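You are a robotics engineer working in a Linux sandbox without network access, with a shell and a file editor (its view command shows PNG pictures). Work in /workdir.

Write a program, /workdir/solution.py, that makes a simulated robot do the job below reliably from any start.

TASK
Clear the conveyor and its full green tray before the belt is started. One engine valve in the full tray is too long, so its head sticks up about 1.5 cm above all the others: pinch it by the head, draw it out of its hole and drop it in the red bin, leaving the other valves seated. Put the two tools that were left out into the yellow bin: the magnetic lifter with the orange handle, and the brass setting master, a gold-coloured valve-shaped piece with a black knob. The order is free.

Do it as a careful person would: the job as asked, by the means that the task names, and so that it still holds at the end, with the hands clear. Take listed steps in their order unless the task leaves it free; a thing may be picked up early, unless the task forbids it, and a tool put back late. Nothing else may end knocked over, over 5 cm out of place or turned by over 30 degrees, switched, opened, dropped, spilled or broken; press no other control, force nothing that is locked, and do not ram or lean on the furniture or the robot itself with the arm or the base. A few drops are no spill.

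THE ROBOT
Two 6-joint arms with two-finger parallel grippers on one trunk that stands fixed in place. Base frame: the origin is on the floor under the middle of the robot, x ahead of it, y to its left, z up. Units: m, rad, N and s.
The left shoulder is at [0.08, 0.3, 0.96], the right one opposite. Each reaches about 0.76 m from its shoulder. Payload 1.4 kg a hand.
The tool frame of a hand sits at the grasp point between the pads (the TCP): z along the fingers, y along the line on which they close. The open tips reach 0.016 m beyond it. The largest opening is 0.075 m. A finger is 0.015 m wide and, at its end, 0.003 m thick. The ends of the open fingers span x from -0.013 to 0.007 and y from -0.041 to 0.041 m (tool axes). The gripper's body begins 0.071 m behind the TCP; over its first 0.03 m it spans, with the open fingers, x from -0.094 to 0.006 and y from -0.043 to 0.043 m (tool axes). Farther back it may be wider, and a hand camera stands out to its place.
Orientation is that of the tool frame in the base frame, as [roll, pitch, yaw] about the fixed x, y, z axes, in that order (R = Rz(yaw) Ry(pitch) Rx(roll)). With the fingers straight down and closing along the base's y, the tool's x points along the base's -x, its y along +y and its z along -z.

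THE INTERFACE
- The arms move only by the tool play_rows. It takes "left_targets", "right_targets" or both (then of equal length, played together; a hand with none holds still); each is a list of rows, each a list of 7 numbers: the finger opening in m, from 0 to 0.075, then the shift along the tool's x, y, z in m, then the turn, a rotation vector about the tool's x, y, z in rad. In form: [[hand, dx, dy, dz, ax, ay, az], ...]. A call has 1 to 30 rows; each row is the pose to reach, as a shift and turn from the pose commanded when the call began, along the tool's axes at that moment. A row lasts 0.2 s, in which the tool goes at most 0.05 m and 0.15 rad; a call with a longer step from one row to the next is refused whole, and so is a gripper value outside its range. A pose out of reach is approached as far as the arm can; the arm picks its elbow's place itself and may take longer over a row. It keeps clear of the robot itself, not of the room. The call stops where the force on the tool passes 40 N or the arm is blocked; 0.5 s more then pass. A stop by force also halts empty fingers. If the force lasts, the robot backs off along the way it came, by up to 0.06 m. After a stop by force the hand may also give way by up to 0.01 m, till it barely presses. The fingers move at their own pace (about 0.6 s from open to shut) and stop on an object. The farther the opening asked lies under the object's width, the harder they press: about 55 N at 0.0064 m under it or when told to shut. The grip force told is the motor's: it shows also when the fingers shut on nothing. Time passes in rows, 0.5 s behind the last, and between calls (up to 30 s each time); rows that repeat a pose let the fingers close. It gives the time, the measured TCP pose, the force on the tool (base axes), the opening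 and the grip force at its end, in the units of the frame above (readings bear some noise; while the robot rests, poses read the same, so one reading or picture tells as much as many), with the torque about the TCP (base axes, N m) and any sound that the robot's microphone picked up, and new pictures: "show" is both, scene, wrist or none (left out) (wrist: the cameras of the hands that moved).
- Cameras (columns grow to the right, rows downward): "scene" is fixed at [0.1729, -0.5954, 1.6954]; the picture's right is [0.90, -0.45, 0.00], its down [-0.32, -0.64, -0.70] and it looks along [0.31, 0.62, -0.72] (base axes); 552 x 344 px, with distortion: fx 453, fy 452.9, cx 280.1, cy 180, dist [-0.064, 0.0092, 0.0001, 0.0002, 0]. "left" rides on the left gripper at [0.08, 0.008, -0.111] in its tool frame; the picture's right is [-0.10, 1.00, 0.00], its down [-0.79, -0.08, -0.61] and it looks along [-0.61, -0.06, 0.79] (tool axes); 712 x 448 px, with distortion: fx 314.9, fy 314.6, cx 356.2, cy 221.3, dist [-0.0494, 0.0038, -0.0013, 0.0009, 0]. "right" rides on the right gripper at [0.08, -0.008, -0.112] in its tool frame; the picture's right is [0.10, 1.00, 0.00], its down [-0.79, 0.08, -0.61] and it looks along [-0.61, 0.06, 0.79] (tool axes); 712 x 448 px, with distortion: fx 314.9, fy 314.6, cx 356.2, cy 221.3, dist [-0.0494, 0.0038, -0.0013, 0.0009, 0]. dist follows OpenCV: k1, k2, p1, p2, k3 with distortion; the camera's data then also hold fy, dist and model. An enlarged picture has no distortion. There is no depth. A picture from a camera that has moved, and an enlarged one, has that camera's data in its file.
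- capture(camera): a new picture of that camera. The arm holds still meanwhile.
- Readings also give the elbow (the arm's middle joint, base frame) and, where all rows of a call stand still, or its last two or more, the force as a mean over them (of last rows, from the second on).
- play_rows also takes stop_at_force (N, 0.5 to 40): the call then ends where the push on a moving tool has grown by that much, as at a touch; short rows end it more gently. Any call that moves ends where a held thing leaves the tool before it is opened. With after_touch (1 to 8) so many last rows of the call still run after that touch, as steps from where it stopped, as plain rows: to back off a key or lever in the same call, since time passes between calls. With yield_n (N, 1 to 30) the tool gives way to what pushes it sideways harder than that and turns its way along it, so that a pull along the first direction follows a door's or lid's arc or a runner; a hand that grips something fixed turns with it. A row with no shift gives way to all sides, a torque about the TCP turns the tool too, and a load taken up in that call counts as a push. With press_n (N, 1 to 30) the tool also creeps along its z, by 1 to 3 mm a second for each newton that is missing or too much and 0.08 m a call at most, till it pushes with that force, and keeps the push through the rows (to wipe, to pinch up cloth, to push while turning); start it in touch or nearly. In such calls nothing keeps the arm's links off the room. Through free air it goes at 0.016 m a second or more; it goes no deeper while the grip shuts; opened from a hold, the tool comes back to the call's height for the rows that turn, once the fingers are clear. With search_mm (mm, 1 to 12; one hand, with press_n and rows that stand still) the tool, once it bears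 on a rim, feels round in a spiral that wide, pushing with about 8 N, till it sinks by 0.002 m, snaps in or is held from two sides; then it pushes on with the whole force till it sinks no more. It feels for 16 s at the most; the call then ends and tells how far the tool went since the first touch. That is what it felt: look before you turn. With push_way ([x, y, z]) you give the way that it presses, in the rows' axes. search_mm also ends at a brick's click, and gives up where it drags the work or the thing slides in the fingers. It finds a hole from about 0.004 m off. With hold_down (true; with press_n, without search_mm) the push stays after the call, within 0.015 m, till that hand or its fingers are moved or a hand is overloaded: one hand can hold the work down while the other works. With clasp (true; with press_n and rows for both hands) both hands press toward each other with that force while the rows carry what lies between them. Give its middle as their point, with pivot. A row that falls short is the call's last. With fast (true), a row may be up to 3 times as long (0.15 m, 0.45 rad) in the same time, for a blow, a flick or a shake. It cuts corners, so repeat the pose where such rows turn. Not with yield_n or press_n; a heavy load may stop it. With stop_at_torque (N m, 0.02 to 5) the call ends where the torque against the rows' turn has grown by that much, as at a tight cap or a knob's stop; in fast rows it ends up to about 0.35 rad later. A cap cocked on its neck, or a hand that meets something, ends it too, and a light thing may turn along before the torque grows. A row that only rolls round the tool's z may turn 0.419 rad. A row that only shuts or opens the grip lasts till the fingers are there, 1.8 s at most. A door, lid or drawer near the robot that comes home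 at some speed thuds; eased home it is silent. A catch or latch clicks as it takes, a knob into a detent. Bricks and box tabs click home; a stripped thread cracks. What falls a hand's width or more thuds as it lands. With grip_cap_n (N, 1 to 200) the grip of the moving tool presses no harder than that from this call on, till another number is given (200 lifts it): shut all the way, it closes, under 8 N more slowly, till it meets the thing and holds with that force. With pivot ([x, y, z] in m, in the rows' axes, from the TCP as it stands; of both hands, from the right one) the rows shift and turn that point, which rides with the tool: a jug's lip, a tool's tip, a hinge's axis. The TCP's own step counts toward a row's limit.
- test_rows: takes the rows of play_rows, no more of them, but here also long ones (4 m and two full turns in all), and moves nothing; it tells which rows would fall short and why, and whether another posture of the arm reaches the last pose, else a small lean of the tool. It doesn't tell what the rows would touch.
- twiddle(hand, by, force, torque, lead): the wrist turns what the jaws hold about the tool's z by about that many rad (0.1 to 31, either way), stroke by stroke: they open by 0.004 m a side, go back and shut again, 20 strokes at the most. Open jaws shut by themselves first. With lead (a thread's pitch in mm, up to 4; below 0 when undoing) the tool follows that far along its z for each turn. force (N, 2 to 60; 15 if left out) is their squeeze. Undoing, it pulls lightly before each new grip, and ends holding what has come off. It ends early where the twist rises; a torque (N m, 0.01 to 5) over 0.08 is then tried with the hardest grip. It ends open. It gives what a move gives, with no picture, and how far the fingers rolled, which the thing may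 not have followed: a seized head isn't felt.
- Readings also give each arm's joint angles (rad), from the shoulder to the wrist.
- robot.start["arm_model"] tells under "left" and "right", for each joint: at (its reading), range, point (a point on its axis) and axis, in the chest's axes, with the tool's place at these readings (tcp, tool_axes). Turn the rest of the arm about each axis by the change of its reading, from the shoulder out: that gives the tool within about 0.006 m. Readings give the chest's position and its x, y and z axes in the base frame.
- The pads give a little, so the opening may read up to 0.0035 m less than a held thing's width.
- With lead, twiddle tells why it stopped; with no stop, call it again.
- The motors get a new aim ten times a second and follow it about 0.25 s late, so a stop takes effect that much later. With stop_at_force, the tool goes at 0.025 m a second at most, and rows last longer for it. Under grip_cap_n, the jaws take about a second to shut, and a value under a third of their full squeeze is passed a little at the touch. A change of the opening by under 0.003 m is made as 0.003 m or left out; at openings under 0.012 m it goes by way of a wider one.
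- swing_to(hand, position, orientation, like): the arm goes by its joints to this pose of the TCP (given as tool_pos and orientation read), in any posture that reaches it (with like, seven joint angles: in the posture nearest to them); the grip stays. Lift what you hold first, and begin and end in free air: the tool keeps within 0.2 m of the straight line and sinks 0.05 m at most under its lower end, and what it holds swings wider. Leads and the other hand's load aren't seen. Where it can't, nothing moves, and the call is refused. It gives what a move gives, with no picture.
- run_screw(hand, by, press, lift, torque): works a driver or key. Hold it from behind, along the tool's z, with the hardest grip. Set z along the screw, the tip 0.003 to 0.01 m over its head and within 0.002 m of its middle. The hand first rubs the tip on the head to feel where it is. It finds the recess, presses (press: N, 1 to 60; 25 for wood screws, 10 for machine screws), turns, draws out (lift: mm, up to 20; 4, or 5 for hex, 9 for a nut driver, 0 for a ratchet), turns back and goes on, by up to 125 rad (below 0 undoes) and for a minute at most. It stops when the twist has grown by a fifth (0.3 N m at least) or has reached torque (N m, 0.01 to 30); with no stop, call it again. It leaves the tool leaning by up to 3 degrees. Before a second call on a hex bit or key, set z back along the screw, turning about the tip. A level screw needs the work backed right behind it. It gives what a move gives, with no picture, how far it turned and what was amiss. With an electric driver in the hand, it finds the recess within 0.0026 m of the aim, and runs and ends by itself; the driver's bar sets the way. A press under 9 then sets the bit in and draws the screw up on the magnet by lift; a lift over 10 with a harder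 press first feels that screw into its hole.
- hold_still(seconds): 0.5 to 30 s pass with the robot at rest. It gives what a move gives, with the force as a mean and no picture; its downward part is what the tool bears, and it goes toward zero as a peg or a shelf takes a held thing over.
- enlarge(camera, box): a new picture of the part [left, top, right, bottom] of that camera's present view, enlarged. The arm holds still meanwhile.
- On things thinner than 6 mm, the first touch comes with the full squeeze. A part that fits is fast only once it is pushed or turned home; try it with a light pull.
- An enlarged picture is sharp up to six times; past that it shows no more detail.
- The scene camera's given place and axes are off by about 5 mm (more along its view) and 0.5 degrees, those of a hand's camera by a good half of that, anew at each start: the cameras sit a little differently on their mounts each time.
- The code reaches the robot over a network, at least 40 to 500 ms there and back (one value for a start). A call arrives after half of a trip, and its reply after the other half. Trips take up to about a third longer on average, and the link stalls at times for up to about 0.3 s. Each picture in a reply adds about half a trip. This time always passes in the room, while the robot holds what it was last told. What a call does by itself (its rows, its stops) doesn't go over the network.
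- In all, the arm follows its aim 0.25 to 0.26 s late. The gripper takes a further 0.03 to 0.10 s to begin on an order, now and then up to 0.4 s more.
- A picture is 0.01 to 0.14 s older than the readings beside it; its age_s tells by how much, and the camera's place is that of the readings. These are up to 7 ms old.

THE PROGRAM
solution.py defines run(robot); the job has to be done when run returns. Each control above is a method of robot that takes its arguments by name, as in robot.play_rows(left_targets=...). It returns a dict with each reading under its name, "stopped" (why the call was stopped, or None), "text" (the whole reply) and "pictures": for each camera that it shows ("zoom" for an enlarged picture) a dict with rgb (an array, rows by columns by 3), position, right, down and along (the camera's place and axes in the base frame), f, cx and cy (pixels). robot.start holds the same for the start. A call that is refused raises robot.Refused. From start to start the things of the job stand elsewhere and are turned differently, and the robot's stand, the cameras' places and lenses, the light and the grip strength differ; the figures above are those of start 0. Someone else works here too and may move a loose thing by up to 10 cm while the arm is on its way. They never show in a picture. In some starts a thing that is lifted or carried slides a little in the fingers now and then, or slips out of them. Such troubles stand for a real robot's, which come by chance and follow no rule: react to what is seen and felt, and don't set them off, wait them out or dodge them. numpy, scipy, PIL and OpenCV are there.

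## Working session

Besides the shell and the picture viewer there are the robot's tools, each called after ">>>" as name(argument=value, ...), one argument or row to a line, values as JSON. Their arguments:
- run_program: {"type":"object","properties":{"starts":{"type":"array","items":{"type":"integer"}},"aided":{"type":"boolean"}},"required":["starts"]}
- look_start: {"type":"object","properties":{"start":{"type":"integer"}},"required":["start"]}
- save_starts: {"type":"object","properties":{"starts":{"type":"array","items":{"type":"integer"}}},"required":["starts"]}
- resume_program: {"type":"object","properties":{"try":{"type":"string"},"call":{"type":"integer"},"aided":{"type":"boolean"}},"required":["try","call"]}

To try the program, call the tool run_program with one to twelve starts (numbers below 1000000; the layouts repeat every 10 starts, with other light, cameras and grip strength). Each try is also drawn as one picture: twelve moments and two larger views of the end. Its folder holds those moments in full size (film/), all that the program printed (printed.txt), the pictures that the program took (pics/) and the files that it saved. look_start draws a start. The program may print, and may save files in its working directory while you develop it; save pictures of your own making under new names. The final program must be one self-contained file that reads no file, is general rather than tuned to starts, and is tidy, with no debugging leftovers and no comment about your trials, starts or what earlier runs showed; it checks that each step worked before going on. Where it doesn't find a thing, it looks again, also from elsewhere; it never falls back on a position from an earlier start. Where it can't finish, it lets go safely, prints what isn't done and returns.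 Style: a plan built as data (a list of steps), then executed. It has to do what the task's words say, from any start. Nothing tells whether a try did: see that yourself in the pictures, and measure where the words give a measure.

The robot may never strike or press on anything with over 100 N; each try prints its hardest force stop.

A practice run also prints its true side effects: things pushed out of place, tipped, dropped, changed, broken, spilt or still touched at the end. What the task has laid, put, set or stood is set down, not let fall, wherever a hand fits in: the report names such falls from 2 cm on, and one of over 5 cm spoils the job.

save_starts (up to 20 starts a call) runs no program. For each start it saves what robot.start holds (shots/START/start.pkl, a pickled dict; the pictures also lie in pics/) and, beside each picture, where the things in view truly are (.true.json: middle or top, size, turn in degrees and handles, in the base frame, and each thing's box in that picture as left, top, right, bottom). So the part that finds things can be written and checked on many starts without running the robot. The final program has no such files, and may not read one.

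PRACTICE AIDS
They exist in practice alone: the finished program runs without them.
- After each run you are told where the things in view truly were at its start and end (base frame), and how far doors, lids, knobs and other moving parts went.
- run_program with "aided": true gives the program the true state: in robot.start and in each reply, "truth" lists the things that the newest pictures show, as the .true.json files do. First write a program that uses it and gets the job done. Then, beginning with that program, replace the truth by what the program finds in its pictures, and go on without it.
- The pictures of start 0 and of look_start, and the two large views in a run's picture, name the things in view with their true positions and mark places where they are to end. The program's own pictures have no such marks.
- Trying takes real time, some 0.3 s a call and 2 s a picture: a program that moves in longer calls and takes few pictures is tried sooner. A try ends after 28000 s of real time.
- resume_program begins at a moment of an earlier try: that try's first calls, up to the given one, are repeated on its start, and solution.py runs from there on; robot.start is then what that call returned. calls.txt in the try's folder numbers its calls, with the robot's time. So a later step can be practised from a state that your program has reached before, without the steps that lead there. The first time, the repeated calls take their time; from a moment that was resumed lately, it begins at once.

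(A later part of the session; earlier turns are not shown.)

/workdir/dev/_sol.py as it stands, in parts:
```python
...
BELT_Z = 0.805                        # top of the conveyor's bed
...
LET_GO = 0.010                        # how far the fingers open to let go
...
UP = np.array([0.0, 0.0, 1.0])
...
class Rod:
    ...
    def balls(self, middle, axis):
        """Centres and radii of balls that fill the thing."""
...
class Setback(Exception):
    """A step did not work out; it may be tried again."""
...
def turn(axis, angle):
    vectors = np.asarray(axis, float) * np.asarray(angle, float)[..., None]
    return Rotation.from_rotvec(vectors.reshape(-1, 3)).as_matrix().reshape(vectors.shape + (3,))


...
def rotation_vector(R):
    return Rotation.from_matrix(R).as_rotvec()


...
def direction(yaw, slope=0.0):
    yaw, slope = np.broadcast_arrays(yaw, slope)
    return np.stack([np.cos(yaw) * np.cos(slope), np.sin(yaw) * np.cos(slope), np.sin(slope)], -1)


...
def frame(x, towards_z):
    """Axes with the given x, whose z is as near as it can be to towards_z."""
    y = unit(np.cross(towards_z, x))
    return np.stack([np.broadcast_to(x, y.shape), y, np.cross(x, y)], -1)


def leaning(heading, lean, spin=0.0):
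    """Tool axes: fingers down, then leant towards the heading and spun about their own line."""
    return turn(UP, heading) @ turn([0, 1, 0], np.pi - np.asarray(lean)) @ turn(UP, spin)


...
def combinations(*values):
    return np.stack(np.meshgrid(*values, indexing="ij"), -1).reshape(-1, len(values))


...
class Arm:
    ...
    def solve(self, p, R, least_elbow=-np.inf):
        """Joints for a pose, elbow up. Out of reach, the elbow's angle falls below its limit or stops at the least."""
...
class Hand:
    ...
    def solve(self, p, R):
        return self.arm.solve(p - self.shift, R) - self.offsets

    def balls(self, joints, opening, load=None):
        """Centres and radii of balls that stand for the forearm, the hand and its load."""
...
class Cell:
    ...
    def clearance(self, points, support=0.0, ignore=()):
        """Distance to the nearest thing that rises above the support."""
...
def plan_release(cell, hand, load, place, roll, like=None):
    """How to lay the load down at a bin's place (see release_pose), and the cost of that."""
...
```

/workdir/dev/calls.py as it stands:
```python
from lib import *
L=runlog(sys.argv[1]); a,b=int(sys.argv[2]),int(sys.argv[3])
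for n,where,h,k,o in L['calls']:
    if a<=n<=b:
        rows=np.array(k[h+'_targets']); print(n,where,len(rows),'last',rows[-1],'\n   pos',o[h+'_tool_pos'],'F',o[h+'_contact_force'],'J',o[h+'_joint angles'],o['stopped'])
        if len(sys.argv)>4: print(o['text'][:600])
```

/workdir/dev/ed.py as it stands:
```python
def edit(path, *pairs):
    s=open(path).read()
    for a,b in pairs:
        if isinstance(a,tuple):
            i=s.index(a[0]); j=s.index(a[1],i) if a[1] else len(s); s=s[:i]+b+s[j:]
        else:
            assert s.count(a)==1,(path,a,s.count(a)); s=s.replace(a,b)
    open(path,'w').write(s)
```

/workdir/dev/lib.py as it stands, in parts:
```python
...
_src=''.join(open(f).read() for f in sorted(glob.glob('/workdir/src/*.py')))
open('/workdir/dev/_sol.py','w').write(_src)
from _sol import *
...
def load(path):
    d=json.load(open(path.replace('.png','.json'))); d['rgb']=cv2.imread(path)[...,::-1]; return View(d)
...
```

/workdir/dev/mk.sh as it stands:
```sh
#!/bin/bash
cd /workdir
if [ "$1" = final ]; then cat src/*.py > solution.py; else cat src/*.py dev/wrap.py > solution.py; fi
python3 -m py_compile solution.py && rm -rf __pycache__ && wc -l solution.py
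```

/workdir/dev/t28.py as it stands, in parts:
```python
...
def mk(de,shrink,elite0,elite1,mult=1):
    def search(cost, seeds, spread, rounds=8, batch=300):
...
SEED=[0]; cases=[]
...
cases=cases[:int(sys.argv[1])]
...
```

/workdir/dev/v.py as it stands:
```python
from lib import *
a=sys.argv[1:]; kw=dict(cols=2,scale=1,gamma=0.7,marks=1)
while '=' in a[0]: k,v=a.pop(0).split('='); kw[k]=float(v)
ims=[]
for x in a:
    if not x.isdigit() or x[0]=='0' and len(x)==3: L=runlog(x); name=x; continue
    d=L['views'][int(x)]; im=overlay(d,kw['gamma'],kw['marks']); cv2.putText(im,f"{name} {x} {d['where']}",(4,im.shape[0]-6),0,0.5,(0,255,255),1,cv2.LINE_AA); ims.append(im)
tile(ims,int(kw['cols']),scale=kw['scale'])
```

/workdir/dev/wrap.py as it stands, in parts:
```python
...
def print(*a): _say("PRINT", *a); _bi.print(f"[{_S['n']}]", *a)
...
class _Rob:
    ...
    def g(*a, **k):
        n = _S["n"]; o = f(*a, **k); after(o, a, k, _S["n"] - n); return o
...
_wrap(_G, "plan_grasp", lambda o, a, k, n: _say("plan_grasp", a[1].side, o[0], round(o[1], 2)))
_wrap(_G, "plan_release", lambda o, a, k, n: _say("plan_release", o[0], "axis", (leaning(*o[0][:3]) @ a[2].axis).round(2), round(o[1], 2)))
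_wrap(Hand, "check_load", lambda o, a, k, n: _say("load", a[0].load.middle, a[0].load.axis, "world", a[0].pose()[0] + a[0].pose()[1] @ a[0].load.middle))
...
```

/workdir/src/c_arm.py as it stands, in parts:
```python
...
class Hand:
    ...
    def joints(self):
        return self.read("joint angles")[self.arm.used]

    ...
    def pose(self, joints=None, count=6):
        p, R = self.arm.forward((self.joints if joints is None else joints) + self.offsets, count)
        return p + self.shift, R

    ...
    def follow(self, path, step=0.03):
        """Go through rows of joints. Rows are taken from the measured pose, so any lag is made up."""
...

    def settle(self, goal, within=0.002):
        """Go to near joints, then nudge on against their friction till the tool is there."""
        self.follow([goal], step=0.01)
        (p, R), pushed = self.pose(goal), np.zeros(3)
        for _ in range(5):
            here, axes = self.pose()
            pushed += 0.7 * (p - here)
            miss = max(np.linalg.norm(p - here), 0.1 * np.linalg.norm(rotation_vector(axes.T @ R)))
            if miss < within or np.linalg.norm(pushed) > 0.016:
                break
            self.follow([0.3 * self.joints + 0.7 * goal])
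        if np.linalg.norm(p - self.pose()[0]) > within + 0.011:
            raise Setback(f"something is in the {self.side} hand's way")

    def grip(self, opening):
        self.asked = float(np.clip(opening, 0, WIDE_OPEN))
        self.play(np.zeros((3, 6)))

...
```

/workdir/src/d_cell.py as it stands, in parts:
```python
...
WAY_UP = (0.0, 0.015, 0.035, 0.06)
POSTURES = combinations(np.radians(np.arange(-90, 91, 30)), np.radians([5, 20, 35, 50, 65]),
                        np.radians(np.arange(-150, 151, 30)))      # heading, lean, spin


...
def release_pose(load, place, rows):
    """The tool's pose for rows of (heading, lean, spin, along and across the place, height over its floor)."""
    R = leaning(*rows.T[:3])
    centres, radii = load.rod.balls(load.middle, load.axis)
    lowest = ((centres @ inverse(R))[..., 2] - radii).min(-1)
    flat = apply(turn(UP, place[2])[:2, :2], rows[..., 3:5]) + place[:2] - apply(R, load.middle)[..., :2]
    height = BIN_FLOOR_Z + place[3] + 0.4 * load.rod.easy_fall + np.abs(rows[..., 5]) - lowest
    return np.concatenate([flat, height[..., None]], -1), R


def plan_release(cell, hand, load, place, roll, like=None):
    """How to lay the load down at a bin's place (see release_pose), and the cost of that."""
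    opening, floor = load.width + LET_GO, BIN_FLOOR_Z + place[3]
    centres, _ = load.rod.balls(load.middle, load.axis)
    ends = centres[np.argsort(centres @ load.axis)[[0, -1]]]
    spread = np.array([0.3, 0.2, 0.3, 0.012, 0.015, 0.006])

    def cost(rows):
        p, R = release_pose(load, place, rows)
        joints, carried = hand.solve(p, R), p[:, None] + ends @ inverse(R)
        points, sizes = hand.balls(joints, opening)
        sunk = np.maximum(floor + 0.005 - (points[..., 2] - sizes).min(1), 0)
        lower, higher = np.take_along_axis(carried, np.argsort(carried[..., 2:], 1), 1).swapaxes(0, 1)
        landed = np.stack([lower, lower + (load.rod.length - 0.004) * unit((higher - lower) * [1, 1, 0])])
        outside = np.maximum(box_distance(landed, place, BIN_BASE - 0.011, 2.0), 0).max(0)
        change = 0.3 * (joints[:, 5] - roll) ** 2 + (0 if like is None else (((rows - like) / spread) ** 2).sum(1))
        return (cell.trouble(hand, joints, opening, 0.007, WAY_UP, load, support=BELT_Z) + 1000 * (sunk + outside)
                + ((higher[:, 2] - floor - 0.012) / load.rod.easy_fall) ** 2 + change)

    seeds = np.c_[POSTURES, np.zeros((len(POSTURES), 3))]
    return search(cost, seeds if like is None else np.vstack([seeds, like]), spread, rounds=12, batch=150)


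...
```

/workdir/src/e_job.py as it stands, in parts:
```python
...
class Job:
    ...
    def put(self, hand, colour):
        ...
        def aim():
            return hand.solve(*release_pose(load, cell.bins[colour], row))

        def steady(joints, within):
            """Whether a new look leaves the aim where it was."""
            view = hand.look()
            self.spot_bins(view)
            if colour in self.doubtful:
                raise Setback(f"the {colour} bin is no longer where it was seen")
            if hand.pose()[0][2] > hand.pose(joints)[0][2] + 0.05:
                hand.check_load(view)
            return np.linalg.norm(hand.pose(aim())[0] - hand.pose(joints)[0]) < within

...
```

```bash
cd /workdir/dev; cat > /tmp/e3.py <<'EOF'
import sys; sys.path.insert(0,'/workdir/dev')
from ed import edit
edit('/workdir/src/d_cell.py',
('''    """The tool's pose for rows of (heading, lean, spin, along and across the place, height over its floor)."""
    R = leaning(*rows.T[:3])
''','''    """The tool's pose for rows of the load's (yaw, slope, roll, place along and across, height) at a place."""
    R = frame(direction(place[2] + rows[..., 0], rows[..., 1]), UP) @ turn([1, 0, 0], rows[..., 2])
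    R = R @ frame(load.axis, np.array([0, 1, 0])).T
'''),
('spread = np.array([0.3, 0.2, 0.3, 0.012, 0.015, 0.006])','spread = np.array([0.2, 0.15, 0.2, 0.012, 0.015, 0.006])'),
('''    seeds = np.c_[POSTURES, np.zeros((len(POSTURES), 3))]
    return search(cost, seeds if like is None else np.vstack([seeds, like]), spread, rounds=12, batch=150)
''','''    seeds = combinations(np.add.outer([0, np.pi], [-0.6, -0.2, 0.2, 0.6]).ravel(), [-0.3, 0, 0.3, 0.6, 0.9],
                         np.arange(-np.pi, np.pi, 0.3), [0], [-0.01, 0.01], [0])
    seeds = seeds[release_pose(load, place, seeds)[1][:, 2, 2] < -0.5]
    return search(cost, seeds if like is None else np.vstack([seeds, like]), spread, rounds=12, batch=120)
'''),
('''POSTURES = combinations(np.radians(np.arange(-90, 91, 30)), np.radians([5, 20, 35, 50, 65]),
                        np.radians(np.arange(-150, 151, 30)))      # heading, lean, spin
''','''POSTURES = combinations(np.radians(np.arange(-90, 91, 30)), np.radians([5, 20, 35, 50, 65]),
                        np.radians(np.arange(-150, 151, 30)))      # heading, lean, spin
'''))
edit('/workdir/src/c_arm.py',
(('    def settle(self','    def grip('),
'''    def distance(self, first, second):
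        """How far the fingers move between two sets of joints."""
        (p, R), (q, Q) = self.pose(first), self.pose(second)
        return max(np.linalg.norm(p - q), 0.1 * np.linalg.norm(rotation_vector(R.T @ Q)))

    def settle(self, goal, within=0.002):
        """Go to near joints, then nudge on against their friction till the tool is there."""
        self.follow([goal], step=0.01)
        pushed = np.zeros(6)
        for _ in range(5):
            if self.distance(self.joints, goal) < within:
                return
            nudge = 0.7 * (goal - self.joints)
            if np.linalg.norm(self.pose(goal + pushed + nudge)[0] - self.pose(goal)[0]) > 0.016:
                self.follow([self.joints - pushed])       # it bears on something: take the push back
                break
            pushed += nudge
            self.follow([self.joints + nudge])
        if np.linalg.norm(self.pose(goal)[0] - self.pose()[0]) > within + 0.011:
            raise Setback(f"something is in the {self.side} hand's way")

'''))
edit('/workdir/src/e_job.py',
('return np.linalg.norm(hand.pose(aim())[0] - hand.pose(joints)[0]) < within','return hand.distance(aim(), joints) < within'))
edit('/workdir/dev/wrap.py',
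('"axis", (leaning(*o[0][:3]) @ a[2].axis).round(2)','"z", release_pose(a[2], a[3], o[0])[1][:, 2].round(2)'))
EOF
python3 /tmp/e3.py; sed -i 's/for label,f in dict(.*/for label,f in dict(old=mk(0,.75,24,4),de=mk(1,.8,24,10)).items():/' t28.py; OMP_NUM_THREADS=1 timeout 570 python3 t28.py 12; grep -c settle ../runs/013*/dbg.txt | head -1; grep -h settle ../runs/01[23]*/dbg.txt | awk '{print $0}' | sed 's/.*settle \([0-9]\) calls err \[\(.*\)\] \([0-9.]*\) F.*/\1 \2 \3/' | awk '{e=sqrt($2*$2+$3*$3+$4*$4); n[$1]++; if(e>4.5) print} END{for(k in n) print "calls",k,n[k]}'
```

```text
old 3.4-5.7 3.2-3.5 5.1-5.8 2.3-2.4 2.7-2.9 5.6-6.1 2.4-2.5 3.4-3.9 5.5-5.8 2.8-3.9 2.4-2.5 5.0-5.4 3.27
de 3.5-5.7 3.2-3.4 5.2-5.7 2.3-2.6 2.7-2.9 5.8-6.0 2.5-2.6 3.5-4.2 5.5-5.8 2.9-3.1 2.5-2.5 4.9-5.9 3.25
../runs/013_start10/dbg.txt:17
1 -1.   2.4 -3.9 0.6
1 -1.2 -1.2 -5.3 0.7
1 -2.3 -0.8 -6.  0.8
3  5.3 -1.8  8.6 1.6
calls 1 114
calls 2 37
calls 3 11
calls 4 3
calls 5 2
calls 6 13
```

```bash
cd /workdir/dev; sed -e '/^for label,f/,$d' t28.py > t29.py; cat >> t29.py <<'EOF'
_sol.search=mk(0,.75,24,4)
h,cell,v,d=cases[0]; place=cell.bins['yellow']
for s in range(6):
    SEED[0]=s; row,w=plan_release(cell,h,h.load,place,h.joints[5])
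    p,R=release_pose(h.load,place,row[None]); j=h.solve(p,R); pts,r=h.balls(j,h.load.width+LET_GO,h.load); g=(cell.clearance(pts,BELT_Z)-r)[0]
    print(round(w,2),row,'z',R[0,:,2],'gap',g.min().round(4),g.argmin(),'J',j[0])
EOF
python3 t29.py 1
```

```text
5.72 [ 2.927  0.005  1.895  0.001 -0.009  0.005] z [ 0.313 -0.061 -0.948] gap 0.0101 43 J [0.299 1.15  0.693 0.985 1.587 1.702]
5.65 [ 2.92   0.     1.914  0.    -0.013 -0.006] z [ 0.331 -0.063 -0.942] gap 0.0104 58 J [0.298 1.149 0.7   0.96  1.591 1.693]
3.37 [-0.07   0.001  1.119 -0.    -0.019 -0.007] z [ 0.434 -0.049 -0.899] gap 0.0093 32 J [ 0.457  1.167  0.698  0.857  1.702 -1.17 ]
3.53 [-0.018 -0.001  1.102 -0.    -0.019  0.008] z [ 0.451 -0.028 -0.892] gap 0.0093 157 J [ 0.465  1.167  0.701  0.847  1.732 -1.118]
5.58 [ 2.894 -0.     1.908  0.    -0.011  0.006] z [ 0.324 -0.069 -0.944] gap 0.0106 58 J [0.296 1.15  0.695 0.969 1.582 1.666]
4.12 [-0.051 -0.008  1.151  0.001 -0.011 -0.008] z [ 0.406 -0.046 -0.913] gap 0.0079 121 J [ 0.458  1.161  0.692  0.9    1.692 -1.144]
```

```bash
cd /workdir/dev; cat > slides.py <<'EOF'
import re,glob,sys,numpy as np
for f in sorted(glob.glob(f'/workdir/runs/{sys.argv[1]}*/dbg.txt')):
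    out=[];prev=None; fit=None
    for l in open(f):
        if 'grip 0 ->' in l: prev=None; out.append('|')
        if 'fit_rod' in l: fit=l.split()[-1]
        if ' view ' in l: fit='-'
        m=re.search(r'load \[(.*?)\] \[(.*?)\]',l)
        if m:
            p,a=(np.array(x.split(),float) for x in m.groups()); out.append(f"({p[0]*1000:.0f},{p[2]*1000:.0f},{np.degrees(np.arctan2(a[2],a[0])):.0f}:{fit})")
    print(f[14:25],*out)
EOF
python3 slides.py '01[23]'; ./mk.sh
```

```text
012_start1/ | (-3,8,-5:0.54) (-3,8,-4:0.56) | | (-15,11,-12:0.27) (-15,11,-12:0.34) | (30,55,-124:0.72)
012_start3/ | | (-11,12,-2:0.54) (-11,12,-3:0.5) | | | (-21,10,-9:0.43) (-21,10,-9:0.36) (-21,10,-9:0.36) | (30,58,-121:0.59)
012_start4/ | | (-10,8,-0:0.5) (-10,11,-5:0.47) (-10,11,-5:0.51) | (-22,9,-8:0.43) (-22,9,-6:0.42) | (34,53,-128:0.63) (35,55,-127:0.5)
012_start6/ | (-3,6,-5:0.52) (-2,5,-6:0.5) | (-16,8,-10:0.45) (-17,9,-7:0.42) | (34,64,-123:0.64) (35,67,-120:0.64)
013_start10 | (-12,8,-2:0.51) (-12,8,-2:0.48) (-12,7,-3:0.48) | (-17,10,-8:0.46) (-18,10,-5:0.4) | (32,56,-125:0.48) (32,56,-124:0.55)
013_start11 | (-12,10,-2:0.48) (-13,12,-7:0.5) | (-14,9,-8:0.49) (-13,6,-6:0.43) | (30,58,-123:0.63)
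013_start12 | (-4,13,176:0.5) (-6,14,176:0.46) | (-14,7,-4:0.48) (-14,7,-4:0.35) | (31,57,-123:0.56) (30,59,-123:0.55)
013_start5/ | (-5,7,-4:0.55) (-5,7,-5:0.57) (-5,7,-5:0.55) | (-18,8,-6:0.46) (-18,8,-6:0.31) | (28,60,-122:0.61)
013_start7/ | (-9,11,-1:0.54) (-10,12,-5:0.47) | (-16,10,-11:0.45) (-16,10,-11:0.36) | (36,69,-123:0.74) (36,66,-122:0.67)
013_start9/ | (-11,7,-2:0.54) (-11,7,-3:0.48) | (-17,8,-7:0.45) (-19,10,-5:0.42) | (33,55,-125:0.51)
1423 solution.py
```

>>> run_program(
  starts=[13,14,15,16,17,18,19,20],
  aided=true,
)

```text
start 13: the program ran to its end; ended at 373 s after 116 calls; force stops 0; side effects: none; picture: runs/014_start13/film.png
truly, at the start (base frame, m): long engine valve middle [0.582, -0.188, 0.881], turned -180.0 degrees; reject bin middle [0.488, 0.179, 0.835], turned -90.0 degrees; brass setting master middle [0.468, 0.318, 0.814], turned 180.0 degrees; rework bin middle [0.616, 0.138, 0.835], turned -92.0 degrees; magnetic lifter middle [0.59, 0.377, 0.814], turned 180.0 degrees; engine valve middle [0.372, -0.447, 0.882], turned 180.0 degrees; engine valve middle [0.372, -0.4, 0.882], turned -180.0 degrees; engine valve middle [0.395, -0.47, 0.882], turned -180.0 degrees; engine valve middle [0.395, -0.423, 0.882], turned -180.0 degrees; engine valve middle [0.395, -0.376, 0.882], turned 180.0 degrees; engine valve middle [0.419, -0.447, 0.882], turned -180.0 degrees; engine valve middle [0.419, -0.4, 0.882], turned 180.0 degrees; engine valve middle [0.442, -0.47, 0.882], turned 180.0 degrees; engine valve middle [0.395, -0.329, 0.882], turned -180.0 degrees; engine valve middle [0.442, -0.423, 0.882], turned -180.0 degrees; engine valve middle [0.372, -0.306, 0.882], turned 180.0 degrees
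truly, at the end (base frame, m): long engine valve middle [0.455, 0.185, 0.817], turned 3.0 degrees; reject bin middle [0.489, 0.177, 0.835], turned -89.0 degrees; brass setting master middle [0.609, 0.137, 0.818], turned 167.0 degrees; rework bin middle [0.616, 0.138, 0.835], turned -92.0 degrees; magnetic lifter middle [0.636, 0.13, 0.818], turned -18.0 degrees; engine valve middle [0.372, -0.447, 0.882], turned 180.0 degrees; engine valve middle [0.395, -0.47, 0.882], turned -180.0 degrees; engine valve middle [0.372, -0.4, 0.882], turned -180.0 degrees; engine valve middle [0.395, -0.423, 0.882], turned -180.0 degrees; engine valve middle [0.419, -0.447, 0.882], turned -180.0 degrees; engine valve middle [0.395, -0.376, 0.882], turned 180.0 degrees; engine valve middle [0.372, -0.353, 0.882], turned 180.0 degrees; engine valve middle [0.4, -0.576, 0.882], turned -180.0 degrees; engine valve middle [0.376, -0.6, 0.882], turned -180.0 degrees; engine valve middle [0.442, -0.47, 0.882], turned 180.0 degrees; engine valve middle [0.442, -0.423, 0.882], turned -180.0 degrees
[116] all done

start 14: the program ran to its end; ended at 293 s after 111 calls; force stops 0; side effects: none; picture: runs/014_start14/film.png
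truly, at the start (base frame, m): long engine valve middle [0.582, -0.188, 0.881], turned -180.0 degrees; reject bin middle [0.488, 0.179, 0.835], turned -90.0 degrees; brass setting master middle [0.468, 0.318, 0.814], turned 180.0 degrees; rework bin middle [0.608, 0.18, 0.835], turned -90.0 degrees; magnetic lifter middle [0.59, 0.377, 0.814], turned 180.0 degrees; engine valve middle [0.372, -0.447, 0.882], turned 180.0 degrees; engine valve middle [0.372, -0.4, 0.882], turned -180.0 degrees; engine valve middle [0.395, -0.47, 0.882], turned -180.0 degrees; engine valve middle [0.395, -0.423, 0.882], turned -180.0 degrees; engine valve middle [0.372, -0.353, 0.882], turned 180.0 degrees; engine valve middle [0.395, -0.376, 0.882], turned 180.0 degrees; engine valve middle [0.419, -0.447, 0.882], turned -180.0 degrees; engine valve middle [0.376, -0.6, 0.882], turned -180.0 degrees; engine valve middle [0.419, -0.4, 0.882], turned 180.0 degrees; engine valve middle [0.4, -0.576, 0.882], turned -180.0 degrees; engine valve middle [0.442, -0.47, 0.882], turned 180.0 degrees
truly, at the end (base frame, m): long engine valve middle [0.482, 0.198, 0.817], turned 47.0 degrees; reject bin middle [0.488, 0.177, 0.835], turned -89.0 degrees; brass setting master middle [0.588, 0.188, 0.818], turned 164.0 degrees; rework bin middle [0.608, 0.18, 0.835], turned -90.0 degrees; magnetic lifter middle [0.618, 0.179, 0.818], turned 161.0 degrees; engine valve middle [0.372, -0.447, 0.882], turned 180.0 degrees; engine valve middle [0.395, -0.47, 0.882], turned -180.0 degrees; engine valve middle [0.372, -0.4, 0.882], turned -180.0 degrees; engine valve middle [0.395, -0.423, 0.882], turned -180.0 degrees; engine valve middle [0.376, -0.6, 0.882], turned -180.0 degrees; engine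 valve middle [0.4, -0.576, 0.882], turned -180.0 degrees; engine valve middle [0.419, -0.447, 0.882], turned -180.0 degrees; engine valve middle [0.395, -0.376, 0.882], turned 180.0 degrees; engine valve middle [0.442, -0.47, 0.882], turned 180.0 degrees; engine valve middle [0.372, -0.353, 0.882], turned 180.0 degrees; engine valve middle [0.419, -0.4, 0.882], turned 180.0 degrees
[111] all done

start 15: the program ran to its end; ended at 308 s after 100 calls; force stops 0; side effects: none; picture: runs/014_start15/film.png
truly, at the start (base frame, m): long engine valve middle [0.582, -0.288, 0.881], turned -180.0 degrees; reject bin middle [0.488, 0.079, 0.835], turned -90.0 degrees; brass setting master middle [0.468, 0.218, 0.814], turned 180.0 degrees; rework bin middle [0.608, 0.08, 0.835], turned -90.0 degrees; magnetic lifter middle [0.59, 0.277, 0.814], turned 180.0 degrees; engine valve middle [0.372, -0.453, 0.882], turned 180.0 degrees; engine valve middle [0.372, -0.5, 0.882], turned -180.0 degrees; engine valve middle [0.372, -0.406, 0.882], turned 180.0 degrees; engine valve middle [0.395, -0.476, 0.882], turned 180.0 degrees; engine valve middle [0.395, -0.429, 0.882], turned -180.0 degrees; engine valve middle [0.372, -0.359, 0.882], turned -180.0 degrees; engine valve middle [0.395, -0.523, 0.882], turned -180.0 degrees; engine valve middle [0.395, -0.382, 0.882], turned -180.0 degrees; engine valve middle [0.419, -0.453, 0.882], turned 180.0 degrees; engine valve middle [0.419, -0.5, 0.882], turned 180.0 degrees; engine valve middle [0.419, -0.406, 0.882], turned -180.0 degrees
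truly, at the end (base frame, m): long engine valve middle [0.472, 0.1, 0.817], turned -173.0 degrees; reject bin middle [0.488, 0.078, 0.835], turned -89.0 degrees; brass setting master middle [0.592, 0.086, 0.818], turned 172.0 degrees; rework bin middle [0.606, 0.08, 0.835], turned -90.0 degrees; magnetic lifter middle [0.618, 0.086, 0.818], turned 165.0 degrees; engine valve middle [0.372, -0.5, 0.882], turned -180.0 degrees; engine valve middle [0.372, -0.453, 0.882], turned 180.0 degrees; engine valve middle [0.372, -0.547, 0.882], turned 180.0 degrees; engine valve middle [0.395, -0.476, 0.882], turned 180.0 degrees; engine valve middle [0.372, -0.406, 0.882], turned 180.0 degrees; engine valve middle [0.395, -0.429, 0.882], turned -180.0 degrees; engine valve middle [0.419, -0.5, 0.882], turned 180.0 degrees; engine valve middle [0.419, -0.453, 0.882], turned 180.0 degrees; engine valve middle [0.395, -0.57, 0.882], turned -180.0 degrees; engine valve middle [0.395, -0.382, 0.882], turned -180.0 degrees; engine valve middle [0.372, -0.359, 0.882], turned -180.0 degrees
[100] all done

start 16: the program ran to its end; ended at 342 s after 113 calls; force stops 0; side effects: none; picture: runs/014_start16/film.png
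truly, at the start (base frame, m): long engine valve middle [0.582, -0.238, 0.881], turned -180.0 degrees; reject bin middle [0.488, 0.129, 0.835], turned -90.0 degrees; brass setting master middle [0.468, 0.268, 0.814], turned 180.0 degrees; rework bin middle [0.608, 0.13, 0.835], turned -90.0 degrees; magnetic lifter middle [0.59, 0.327, 0.814], turned 180.0 degrees; engine valve middle [0.372, -0.45, 0.882], turned -180.0 degrees; engine valve middle [0.372, -0.497, 0.882], turned 180.0 degrees; engine valve middle [0.372, -0.403, 0.882], turned 180.0 degrees; engine valve middle [0.395, -0.473, 0.882], turned -180.0 degrees; engine valve middle [0.395, -0.426, 0.882], turned 180.0 degrees; engine valve middle [0.395, -0.52, 0.882], turned -180.0 degrees; engine valve middle [0.372, -0.356, 0.882], turned 180.0 degrees; engine valve middle [0.395, -0.379, 0.882], turned -180.0 degrees; engine valve middle [0.419, -0.45, 0.882], turned 180.0 degrees; engine valve middle [0.419, -0.497, 0.882], turned -180.0 degrees; engine valve middle [0.419, -0.403, 0.882], turned 180.0 degrees
truly, at the end (base frame, m): long engine valve middle [0.484, 0.151, 0.817], turned 37.0 degrees; reject bin middle [0.488, 0.127, 0.835], turned -89.0 degrees; brass setting master middle [0.6, 0.131, 0.818], turned 174.0 degrees; rework bin middle [0.608, 0.13, 0.835], turned -90.0 degrees; magnetic lifter middle [0.627, 0.132, 0.818], turned 171.0 degrees; engine valve middle [0.372, -0.497, 0.882], turned 180.0 degrees; engine valve middle [0.372, -0.45, 0.882], turned -180.0 degrees; engine valve middle [0.395, -0.473, 0.882], turned -180.0 degrees; engine valve middle [0.395, -0.52, 0.882], turned -180.0 degrees; engine valve middle [0.372, -0.403, 0.882], turned 180.0 degrees; engine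 valve middle [0.395, -0.426, 0.882], turned 180.0 degrees; engine valve middle [0.419, -0.497, 0.882], turned -180.0 degrees; engine valve middle [0.419, -0.45, 0.882], turned 180.0 degrees; engine valve middle [0.395, -0.379, 0.882], turned -180.0 degrees; engine valve middle [0.372, -0.356, 0.882], turned 180.0 degrees; engine valve middle [0.419, -0.403, 0.882], turned 180.0 degrees
[113] all done

start 17: the program ran to its end; ended at 339 s after 124 calls; force stops 0; side effects: none; picture: runs/014_start17/film.png
truly, at the start (base frame, m): long engine valve middle [0.582, -0.188, 0.881], turned -180.0 degrees; reject bin middle [0.488, 0.179, 0.835], turned -90.0 degrees; brass setting master middle [0.468, 0.318, 0.814], turned 180.0 degrees; rework bin middle [0.608, 0.18, 0.835], turned -90.0 degrees; magnetic lifter middle [0.59, 0.377, 0.814], turned 180.0 degrees; engine valve middle [0.372, -0.447, 0.882], turned 180.0 degrees; engine valve middle [0.372, -0.4, 0.882], turned -180.0 degrees; engine valve middle [0.395, -0.47, 0.882], turned -180.0 degrees; engine valve middle [0.395, -0.423, 0.882], turned -180.0 degrees; engine valve middle [0.372, -0.353, 0.882], turned 180.0 degrees; engine valve middle [0.395, -0.376, 0.882], turned 180.0 degrees; engine valve middle [0.419, -0.447, 0.882], turned -180.0 degrees; engine valve middle [0.419, -0.4, 0.882], turned 180.0 degrees; engine valve middle [0.376, -0.6, 0.882], turned -180.0 degrees; engine valve middle [0.4, -0.576, 0.882], turned -180.0 degrees; engine valve middle [0.442, -0.47, 0.882], turned 180.0 degrees
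truly, at the end (base frame, m): long engine valve middle [0.483, 0.196, 0.817], turned 51.0 degrees; reject bin middle [0.488, 0.177, 0.835], turned -89.0 degrees; brass setting master middle [0.589, 0.19, 0.818], turned 161.0 degrees; rework bin middle [0.608, 0.18, 0.835], turned -90.0 degrees; magnetic lifter middle [0.618, 0.178, 0.818], turned 161.0 degrees; engine valve middle [0.372, -0.447, 0.882], turned 180.0 degrees; engine valve middle [0.395, -0.47, 0.882], turned -180.0 degrees; engine valve middle [0.372, -0.4, 0.882], turned -180.0 degrees; engine valve middle [0.395, -0.423, 0.882], turned -180.0 degrees; engine valve middle [0.376, -0.6, 0.882], turned -180.0 degrees; engine valve middle [0.419, -0.447, 0.882], turned -180.0 degrees; engine valve middle [0.4, -0.576, 0.882], turned -180.0 degrees; engine valve middle [0.395, -0.376, 0.882], turned 180.0 degrees; engine valve middle [0.442, -0.47, 0.882], turned 180.0 degrees; engine valve middle [0.372, -0.353, 0.882], turned 180.0 degrees; engine valve middle [0.419, -0.4, 0.882], turned 180.0 degrees
[124] all done

start 18: the program ran to its end; ended at 350 s after 113 calls; force stops 0; side effects: none; picture: runs/014_start18/film.png
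truly, at the start (base frame, m): long engine valve middle [0.582, -0.288, 0.881], turned -180.0 degrees; reject bin middle [0.488, 0.079, 0.835], turned -90.0 degrees; brass setting master middle [0.468, 0.218, 0.814], turned 180.0 degrees; rework bin middle [0.608, 0.08, 0.835], turned -90.0 degrees; magnetic lifter middle [0.59, 0.277, 0.814], turned 180.0 degrees; engine valve middle [0.372, -0.453, 0.882], turned 180.0 degrees; engine valve middle [0.372, -0.5, 0.882], turned -180.0 degrees; engine valve middle [0.372, -0.406, 0.882], turned 180.0 degrees; engine valve middle [0.372, -0.547, 0.882], turned 180.0 degrees; engine valve middle [0.395, -0.476, 0.882], turned 180.0 degrees; engine valve middle [0.395, -0.429, 0.882], turned -180.0 degrees; engine valve middle [0.395, -0.523, 0.882], turned -180.0 degrees; engine valve middle [0.372, -0.359, 0.882], turned -180.0 degrees; engine valve middle [0.395, -0.382, 0.882], turned -180.0 degrees; engine valve middle [0.419, -0.453, 0.882], turned 180.0 degrees; engine valve middle [0.419, -0.5, 0.882], turned 180.0 degrees
truly, at the end (base frame, m): long engine valve middle [0.48, 0.101, 0.817], turned -157.0 degrees; reject bin middle [0.489, 0.078, 0.835], turned -89.0 degrees; brass setting master middle [0.593, 0.089, 0.818], turned -180.0 degrees; rework bin middle [0.604, 0.081, 0.835], turned -89.0 degrees; magnetic lifter middle [0.622, 0.086, 0.818], turned 180.0 degrees; engine valve middle [0.372, -0.5, 0.882], turned -180.0 degrees; engine valve middle [0.372, -0.453, 0.882], turned 180.0 degrees; engine valve middle [0.372, -0.547, 0.882], turned 180.0 degrees; engine valve middle [0.395, -0.476, 0.882], turned 180.0 degrees; engine valve middle [0.395, -0.523, 0.882], turned -180.0 degrees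; engine valve middle [0.372, -0.406, 0.882], turned 180.0 degrees; engine valve middle [0.395, -0.429, 0.882], turned -180.0 degrees; engine valve middle [0.419, -0.5, 0.882], turned 180.0 degrees; engine valve middle [0.395, -0.57, 0.882], turned -180.0 degrees; engine valve middle [0.419, -0.453, 0.882], turned 180.0 degrees; engine valve middle [0.419, -0.547, 0.882], turned -180.0 degrees
[113] all done

start 19: the program ran to its end; ended at 547 s after 169 calls; force stops 0; side effects: magnetic lifter was let fall 3 cm into its place; picture: runs/014_start19/film.png
truly, at the start (base frame, m): long engine valve middle [0.582, -0.238, 0.881], turned -180.0 degrees; reject bin middle [0.488, 0.129, 0.835], turned -90.0 degrees; brass setting master middle [0.468, 0.268, 0.814], turned 180.0 degrees; rework bin middle [0.608, 0.13, 0.835], turned -90.0 degrees; magnetic lifter middle [0.59, 0.327, 0.814], turned 180.0 degrees; engine valve middle [0.372, -0.45, 0.882], turned -180.0 degrees; engine valve middle [0.372, -0.497, 0.882], turned 180.0 degrees; engine valve middle [0.372, -0.403, 0.882], turned 180.0 degrees; engine valve middle [0.395, -0.473, 0.882], turned -180.0 degrees; engine valve middle [0.395, -0.426, 0.882], turned 180.0 degrees; engine valve middle [0.395, -0.52, 0.882], turned -180.0 degrees; engine valve middle [0.372, -0.356, 0.882], turned 180.0 degrees; engine valve middle [0.395, -0.379, 0.882], turned -180.0 degrees; engine valve middle [0.419, -0.45, 0.882], turned 180.0 degrees; engine valve middle [0.419, -0.497, 0.882], turned -180.0 degrees; engine valve middle [0.419, -0.403, 0.882], turned 180.0 degrees
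truly, at the end (base frame, m): long engine valve middle [0.483, 0.151, 0.817], turned 46.0 degrees; reject bin middle [0.488, 0.128, 0.835], turned -90.0 degrees; brass setting master middle [0.611, 0.125, 0.818], turned 35.0 degrees; rework bin middle [0.608, 0.127, 0.835], turned -90.0 degrees; magnetic lifter middle [0.625, 0.249, 0.843], turned -15.0 degrees; engine valve middle [0.372, -0.497, 0.882], turned 180.0 degrees; engine valve middle [0.372, -0.45, 0.882], turned 180.0 degrees; engine valve middle [0.395, -0.473, 0.882], turned 180.0 degrees; engine valve middle [0.395, -0.52, 0.882], turned -180.0 degrees; engine valve middle [0.372, -0.403, 0.882], turned -180.0 degrees; engine valve middle [0.395, -0.426, 0.882], turned 180.0 degrees; engine valve middle [0.419, -0.497, 0.882], turned -180.0 degrees; engine valve middle [0.419, -0.45, 0.882], turned 180.0 degrees; engine valve middle [0.395, -0.379, 0.882], turned -180.0 degrees; engine valve middle [0.442, -0.473, 0.882], turned 180.0 degrees; engine valve middle [0.442, -0.52, 0.882], turned 180.0 degrees
[34] put the lifter into the yellow bin: the magnetic lifter is no longer where it was seen
[50] put the lifter into the yellow bin: the magnetic lifter slipped out of the fingers
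[60] put the lifter into the yellow bin: the magnetic lifter is not in sight
[70] put the lifter into the yellow bin: the magnetic lifter is not in sight
[80] put the lifter into the yellow bin: the magnetic lifter is not in sight
[90] put the lifter into the yellow bin: the magnetic lifter is not in sight
[169] not done: put the lifter into the yellow bin

start 20: the program ran to its end; ended at 329 s after 114 calls; force stops 0; side effects: none; picture: runs/014_start20/film.png
truly, at the start (base frame, m): long engine valve middle [0.582, -0.288, 0.881], turned -180.0 degrees; reject bin middle [0.488, 0.079, 0.835], turned -90.0 degrees; brass setting master middle [0.468, 0.218, 0.814], turned 180.0 degrees; rework bin middle [0.61, 0.09, 0.835], turned 88.0 degrees; magnetic lifter middle [0.59, 0.277, 0.814], turned 180.0 degrees; engine valve middle [0.372, -0.453, 0.882], turned 180.0 degrees; engine valve middle [0.372, -0.5, 0.882], turned -180.0 degrees; engine valve middle [0.372, -0.406, 0.882], turned 180.0 degrees; engine valve middle [0.395, -0.476, 0.882], turned 180.0 degrees; engine valve middle [0.372, -0.547, 0.882], turned 180.0 degrees; engine valve middle [0.395, -0.429, 0.882], turned -180.0 degrees; engine valve middle [0.395, -0.523, 0.882], turned -180.0 degrees; engine valve middle [0.372, -0.359, 0.882], turned -180.0 degrees; engine valve middle [0.395, -0.382, 0.882], turned -180.0 degrees; engine valve middle [0.419, -0.453, 0.882], turned 180.0 degrees; engine valve middle [0.419, -0.5, 0.882], turned 180.0 degrees
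truly, at the end (base frame, m): long engine valve middle [0.484, 0.107, 0.817], turned 45.0 degrees; reject bin middle [0.488, 0.078, 0.835], turned -90.0 degrees; brass setting master middle [0.595, 0.098, 0.818], turned 163.0 degrees; rework bin middle [0.609, 0.09, 0.835], turned 88.0 degrees; magnetic lifter middle [0.63, 0.091, 0.818], turned -18.0 degrees; engine valve middle [0.372, -0.5, 0.882], turned -180.0 degrees; engine valve middle [0.372, -0.453, 0.882], turned 180.0 degrees; engine valve middle [0.372, -0.547, 0.882], turned 180.0 degrees; engine valve middle [0.395, -0.476, 0.882], turned 180.0 degrees; engine valve middle [0.395, -0.523, 0.882], turned -180.0 degrees; engine valve middle [0.372, -0.406, 0.882], turned 180.0 degrees; engine valve middle [0.395, -0.429, 0.882], turned -180.0 degrees; engine valve middle [0.419, -0.5, 0.882], turned 180.0 degrees; engine valve middle [0.395, -0.57, 0.882], turned -180.0 degrees; engine valve middle [0.419, -0.453, 0.882], turned 180.0 degrees; engine valve middle [0.395, -0.382, 0.882], turned -180.0 degrees
[114] all done
```

```bash
cd /workdir/runs; awk -F'[][ ]+' '$2>=10 && $2<=56' 014_start19/dbg.txt | grep -v "fit_bin 0" | cut -c1-150; grep "truth magn" 014_start19/dbg.txt | tail -3
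```

```text
[ 11   42.0] view 6 survey>find_bins>outlooks [0.4795 0.101  1.025 ] 0.075
[ 11   42.0] fit_bin 2 [ 0.6163  0.1429  1.5584 -0.0022] 0.43
[ 13   46.7] view 7 survey>find_bins>outlooks [0.4883 0.1163 0.9852] 0.075
[ 13   46.7] fit_bin 2 [ 0.6168  0.143   1.5792 -0.001 ] 0.43
[ 15   52.1] view 8 survey>find_bins>outlooks [0.5045 0.2799 0.9685] 0.075
[ 15   52.1] fit_bin 2 [ 0.6147  0.1486  1.5773 -0.0059] 0.58
[ 17   57.0] view 9 stow>find_rod>outlooks [0.4739 0.2468 0.9769] 0.075
[ 17   57.0] fit_bin 2 [ 0.6148  0.1463  1.5731 -0.0061] 0.81
[ 17   57.0] fit_rod brass  [0.4747 0.2792 0.8145 1.5742 0.108 ] 0.5
[ 19   67.4] view 10 stow>find_rod>outlooks [0.4893 0.1173 0.9833] 0.075
[ 19   67.4] fit_bin 2 [ 0.6168  0.1402  1.5788 -0.0006] 0.43
[ 19   67.4] fit_rod brass  [0.4785 0.2769 0.8145 1.5955 0.108 ] 0.63
[ 21   76.2] view 11 stow>find_rod>outlooks [0.5062 0.2795 0.969 ] 0.075
[ 21   76.2] fit_bin 2 [ 0.6174  0.1493  1.5462 -0.0061] 0.62
[ 21   76.2] fit_rod magnet [0.595  0.3439 0.814  1.5869 0.    ] 0.44
[ 21   76.2] fit_rod brass  [0.4749 0.2816 0.8145 1.5941 0.108 ] 0.55
[ 21   76.2] fit_rod brass  [0.6378 0.1558 0.8124 1.6859 0.108 ] 0.25
[ 21   76.2] plan_grasp left [ 0.055   0.0108 -0.0182 -0.1056 -1.      0.048 ] 3.15
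[ 21   76.2] plan_release [-0.2812  0.0008 -1.881  -0.0004 -0.0111 -0.0025] z [ 0.3  -0.07 -0.95] 2.1
[ 21   76.2] plan_grasp left [ 0.075   0.01    0.0088 -0.0827  1.      0.0446] 2.45
[ 21   76.2] plan_release [-0.0016  0.0012  1.2232 -0.0004 -0.008   0.0036] z [ 0.34  0.   -0.94] 2.81
[ 22   93.5] grip 0.0446 -> 0.0451 0.0
[ 24   97.2] settle 1 calls err [-0.3 -0.5  2.7] 0.4 F [-3.9  0.3  1. ]
[ 25   98.0] view 12 stow>pick [0.5805 0.358  0.8909] 0.0451
[ 25   98.0] fit_rod magnet [0.5942 0.3437 0.814  1.5878 0.    ] 0.48
[ 26  100.5] settle 1 calls err [ 0.2 -0.7 -0.3] 0.3 F [-11.5  -0.7   0.7]
[ 27  101.4] view 13 stow>pick [0.5884 0.3578 0.8465] 0.0451
[ 27  101.4] fit_rod magnet [0.5941 0.3434 0.814  1.5781 0.    ] 0.44
[ 33  107.9] settle 6 calls err [ 0.3 -0.7 -2.1] 0.3 F [ 6.2 -1.5  1.3]
[ 34  108.9] view 14 stow>pick [0.5935 0.3576 0.8219] 0.0451
[ 34  108.9] fit_rod magnet [0.5943 0.3339 0.814  1.5767 0.    ] 0.47
[ 34  108.9] PRINT put the lifter into the yellow bin: the magnetic lifter is no longer where it was seen
[ 37  115.0] view 15 stow>find_rod>outlooks [0.5615 0.3129 0.974 ] 0.0451
[ 37  115.0] fit_bin 2 [0.6107 0.1466 1.5739 0.0004] 0.4
[ 37  115.0] fit_rod magnet [0.5951 0.3427 0.814  1.5909 0.    ] 0.62
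[ 37  115.0] plan_grasp left [ 0.055   0.0107 -0.032  -0.0959 -1.      0.048 ] 3.0
[ 37  115.0] plan_release [-0.2743  0.0013 -1.8799 -0.0005 -0.0111 -0.0027] z [ 0.3  -0.06 -0.95] 2.13
[ 37  115.0] plan_grasp left [ 0.058   0.0103  0.0182 -0.0849  1.      0.0463] 2.29
[ 37  115.0] plan_release [-0.0254  0.0007  1.1715 -0.0005 -0.0136 -0.0042] z [ 0.39 -0.   -0.92] 2.85
[ 38  133.3] grip 0.0463 -> 0.0451 0.1
[ 40  136.6] settle 1 calls err [ 0.   0.  -1.2] 0.2 F [ 5.  -0.5  2.4]
[ 41  137.4] view 16 stow>pick [0.5806 0.3408 0.886 ] 0.0451
[ 41  137.4] fit_rod magnet [0.5939 0.3428 0.814  1.5776 0.    ] 0.53
[ 43  140.5] settle 2 calls err [-1.3 -0.6 -0.8] 0.5 F [-4.3  0.   1.4]
[ 44  141.4] view 17 stow>pick [0.588  0.3411 0.8474] 0.0451
[ 44  141.4] fit_rod magnet [0.5948 0.3436 0.814  1.5735 0.    ] 0.5
[ 45  143.3] settle 1 calls err [ 1.2 -0.5 -1.2] 0.3 F [ 4.2 -0.3  1.4]
[ 46  144.2] view 18 stow>pick [0.5949 0.341  0.822 ] 0.0451
[ 46  144.2] fit_rod magnet [0.5948 0.3428 0.814  1.5737 0.    ] 0.52
[ 47  146.2] grip 0 -> 0.0197 54.1
[ 48  147.7]   truth magnetic lifter [0.575, 0.328, 0.854] -180.0 90
[ 49  148.6] view 19 stow>pick [0.5793 0.3406 0.8631] 0.0197
[ 49  148.6] fit_rod magnet [-0.0003  0.0074 -0.0003 -0.0517 -0.0054] 0.59
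[ 49  148.6] load [-0.0003  0.0003  0.0074] [ 0.9986  0.0054 -0.0517] world [0.5801 0.3404 0.8557]
[ 49  148.6] plan_release [ 0.1548  0.0009  1.1469 -0.0006 -0.0171 -0.0076] z [ 0.41  0.   -0.91] 3.36
[ 50  154.5]   truth rework bin [0.608, 0.127, 0.835] -90.0 0
[ 50  154.5]   truth magnetic lifter [0.625, 0.249, 0.843] -15.0 123
[ 50  154.5] STOPPED stopped in row 7 (left hand): the held thing left the tool; the commanded pose is now the measured one
[ 50  154.5] PRINT put the lifter into the yellow bin: the magnetic lifter slipped out of the fingers
[ 52  158.4] view 20 stow>find_rod>outlooks [0.5666 0.1924 0.9681] 0.0
[ 52  158.4] fit_bin 2 [0.6168 0.1423 1.5701 0.0016] 0.83
[ 52  158.4] fit_rod magnet [0.6361 0.2614 0.814  1.7382 0.    ] 0.33
[ 52  158.4] fit_rod brass  [0.4769 0.2784 0.8145 1.5858 0.108 ] 0.64
[ 54  165.8] view 21 stow>find_rod>outlooks [0.4911 0.1156 0.9744] 0.0
[ 54  165.8] fit_bin 2 [0.6141 0.1376 1.5821 0.0002] 0.43
[ 54  165.8] fit_rod brass  [0.4783 0.2776 0.8145 1.5969 0.108 ] 0.63
[ 56  174.0] view 22 stow>find_rod>outlooks [0.5059 0.2783 0.9781] 0.0
[ 56  174.0] fit_bin 2 [ 0.6135  0.1495  1.5699 -0.0021] 0.75
[ 56  174.0] fit_rod magnet [0.6391 0.2609 0.814  1.8138 0.    ] 0.34
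[ 56  174.0] fit_rod brass  [0.4747 0.2808 0.8145 1.5853 0.108 ] 0.49
[ 56  174.0] fit_rod brass  [0.6356 0.1556 0.8164 1.6521 0.108 ] 0.31
[  0    0.0]   truth magnetic lifter [0.59, 0.327, 0.814] 180.0 90
[ 48  147.7]   truth magnetic lifter [0.575, 0.328, 0.854] -180.0 90
[ 50  154.5]   truth magnetic lifter [0.625, 0.249, 0.843] -15.0 123
```

```bash
cd /workdir/dev; python3 v.py cols=2 014_start19 14 19 20 22 10 11; python3 calls.py 014_start19 48 52
```

```text
48 stow>pick 4 last [ 0.    -0.    -0.009 -0.056 -0.     0.    -0.   ] 
   pos [0.5753, 0.3291, 0.8637] F [3.1, -0.2, -2.5] J [0.028, 1.052, 0.0, 0.707, 1.326, 1.569, -1.562] None
49 stow>pick 1 last [0. 0. 0. 0. 0. 0. 0.] 
   pos [0.5752, 0.3287, 0.8635] F [3.1, -1.2, -1.6] J [0.03, 1.052, 0.0, 0.707, 1.326, 1.569, -1.562] None
50 stow>put>go 10 last [ 0.    -0.184  0.038 -0.037 -0.357 -0.029 -0.12 ] 
   pos [0.6043, 0.207, 0.907] F [0.5, 0.0, -0.6] J [0.272, 0.988, 0.0, 0.703, 1.143, 1.665, -1.26] stopped in row 7 (left hand): the held thing left the tool; the commanded pose is now the measured one
51 stow>find_rod>outlooks>go 10 last [ 0.    -0.025 -0.022 -0.077  0.116  0.108  0.771] 
   pos [0.5605, 0.1808, 0.9676] F [-1.2, 1.0, -1.9] J [0.384, 0.801, 0.0, 0.827, 1.349, 1.791, -1.897] None
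52 stow>find_rod>outlooks 1 last [0. 0. 0. 0. 0. 0. 0.] 
   pos [0.5605, 0.1808, 0.9677] F [-0.5, 0.4, -1.3] J [0.384, 0.801, 0.0, 0.826, 1.349, 1.791, -1.897] None
```

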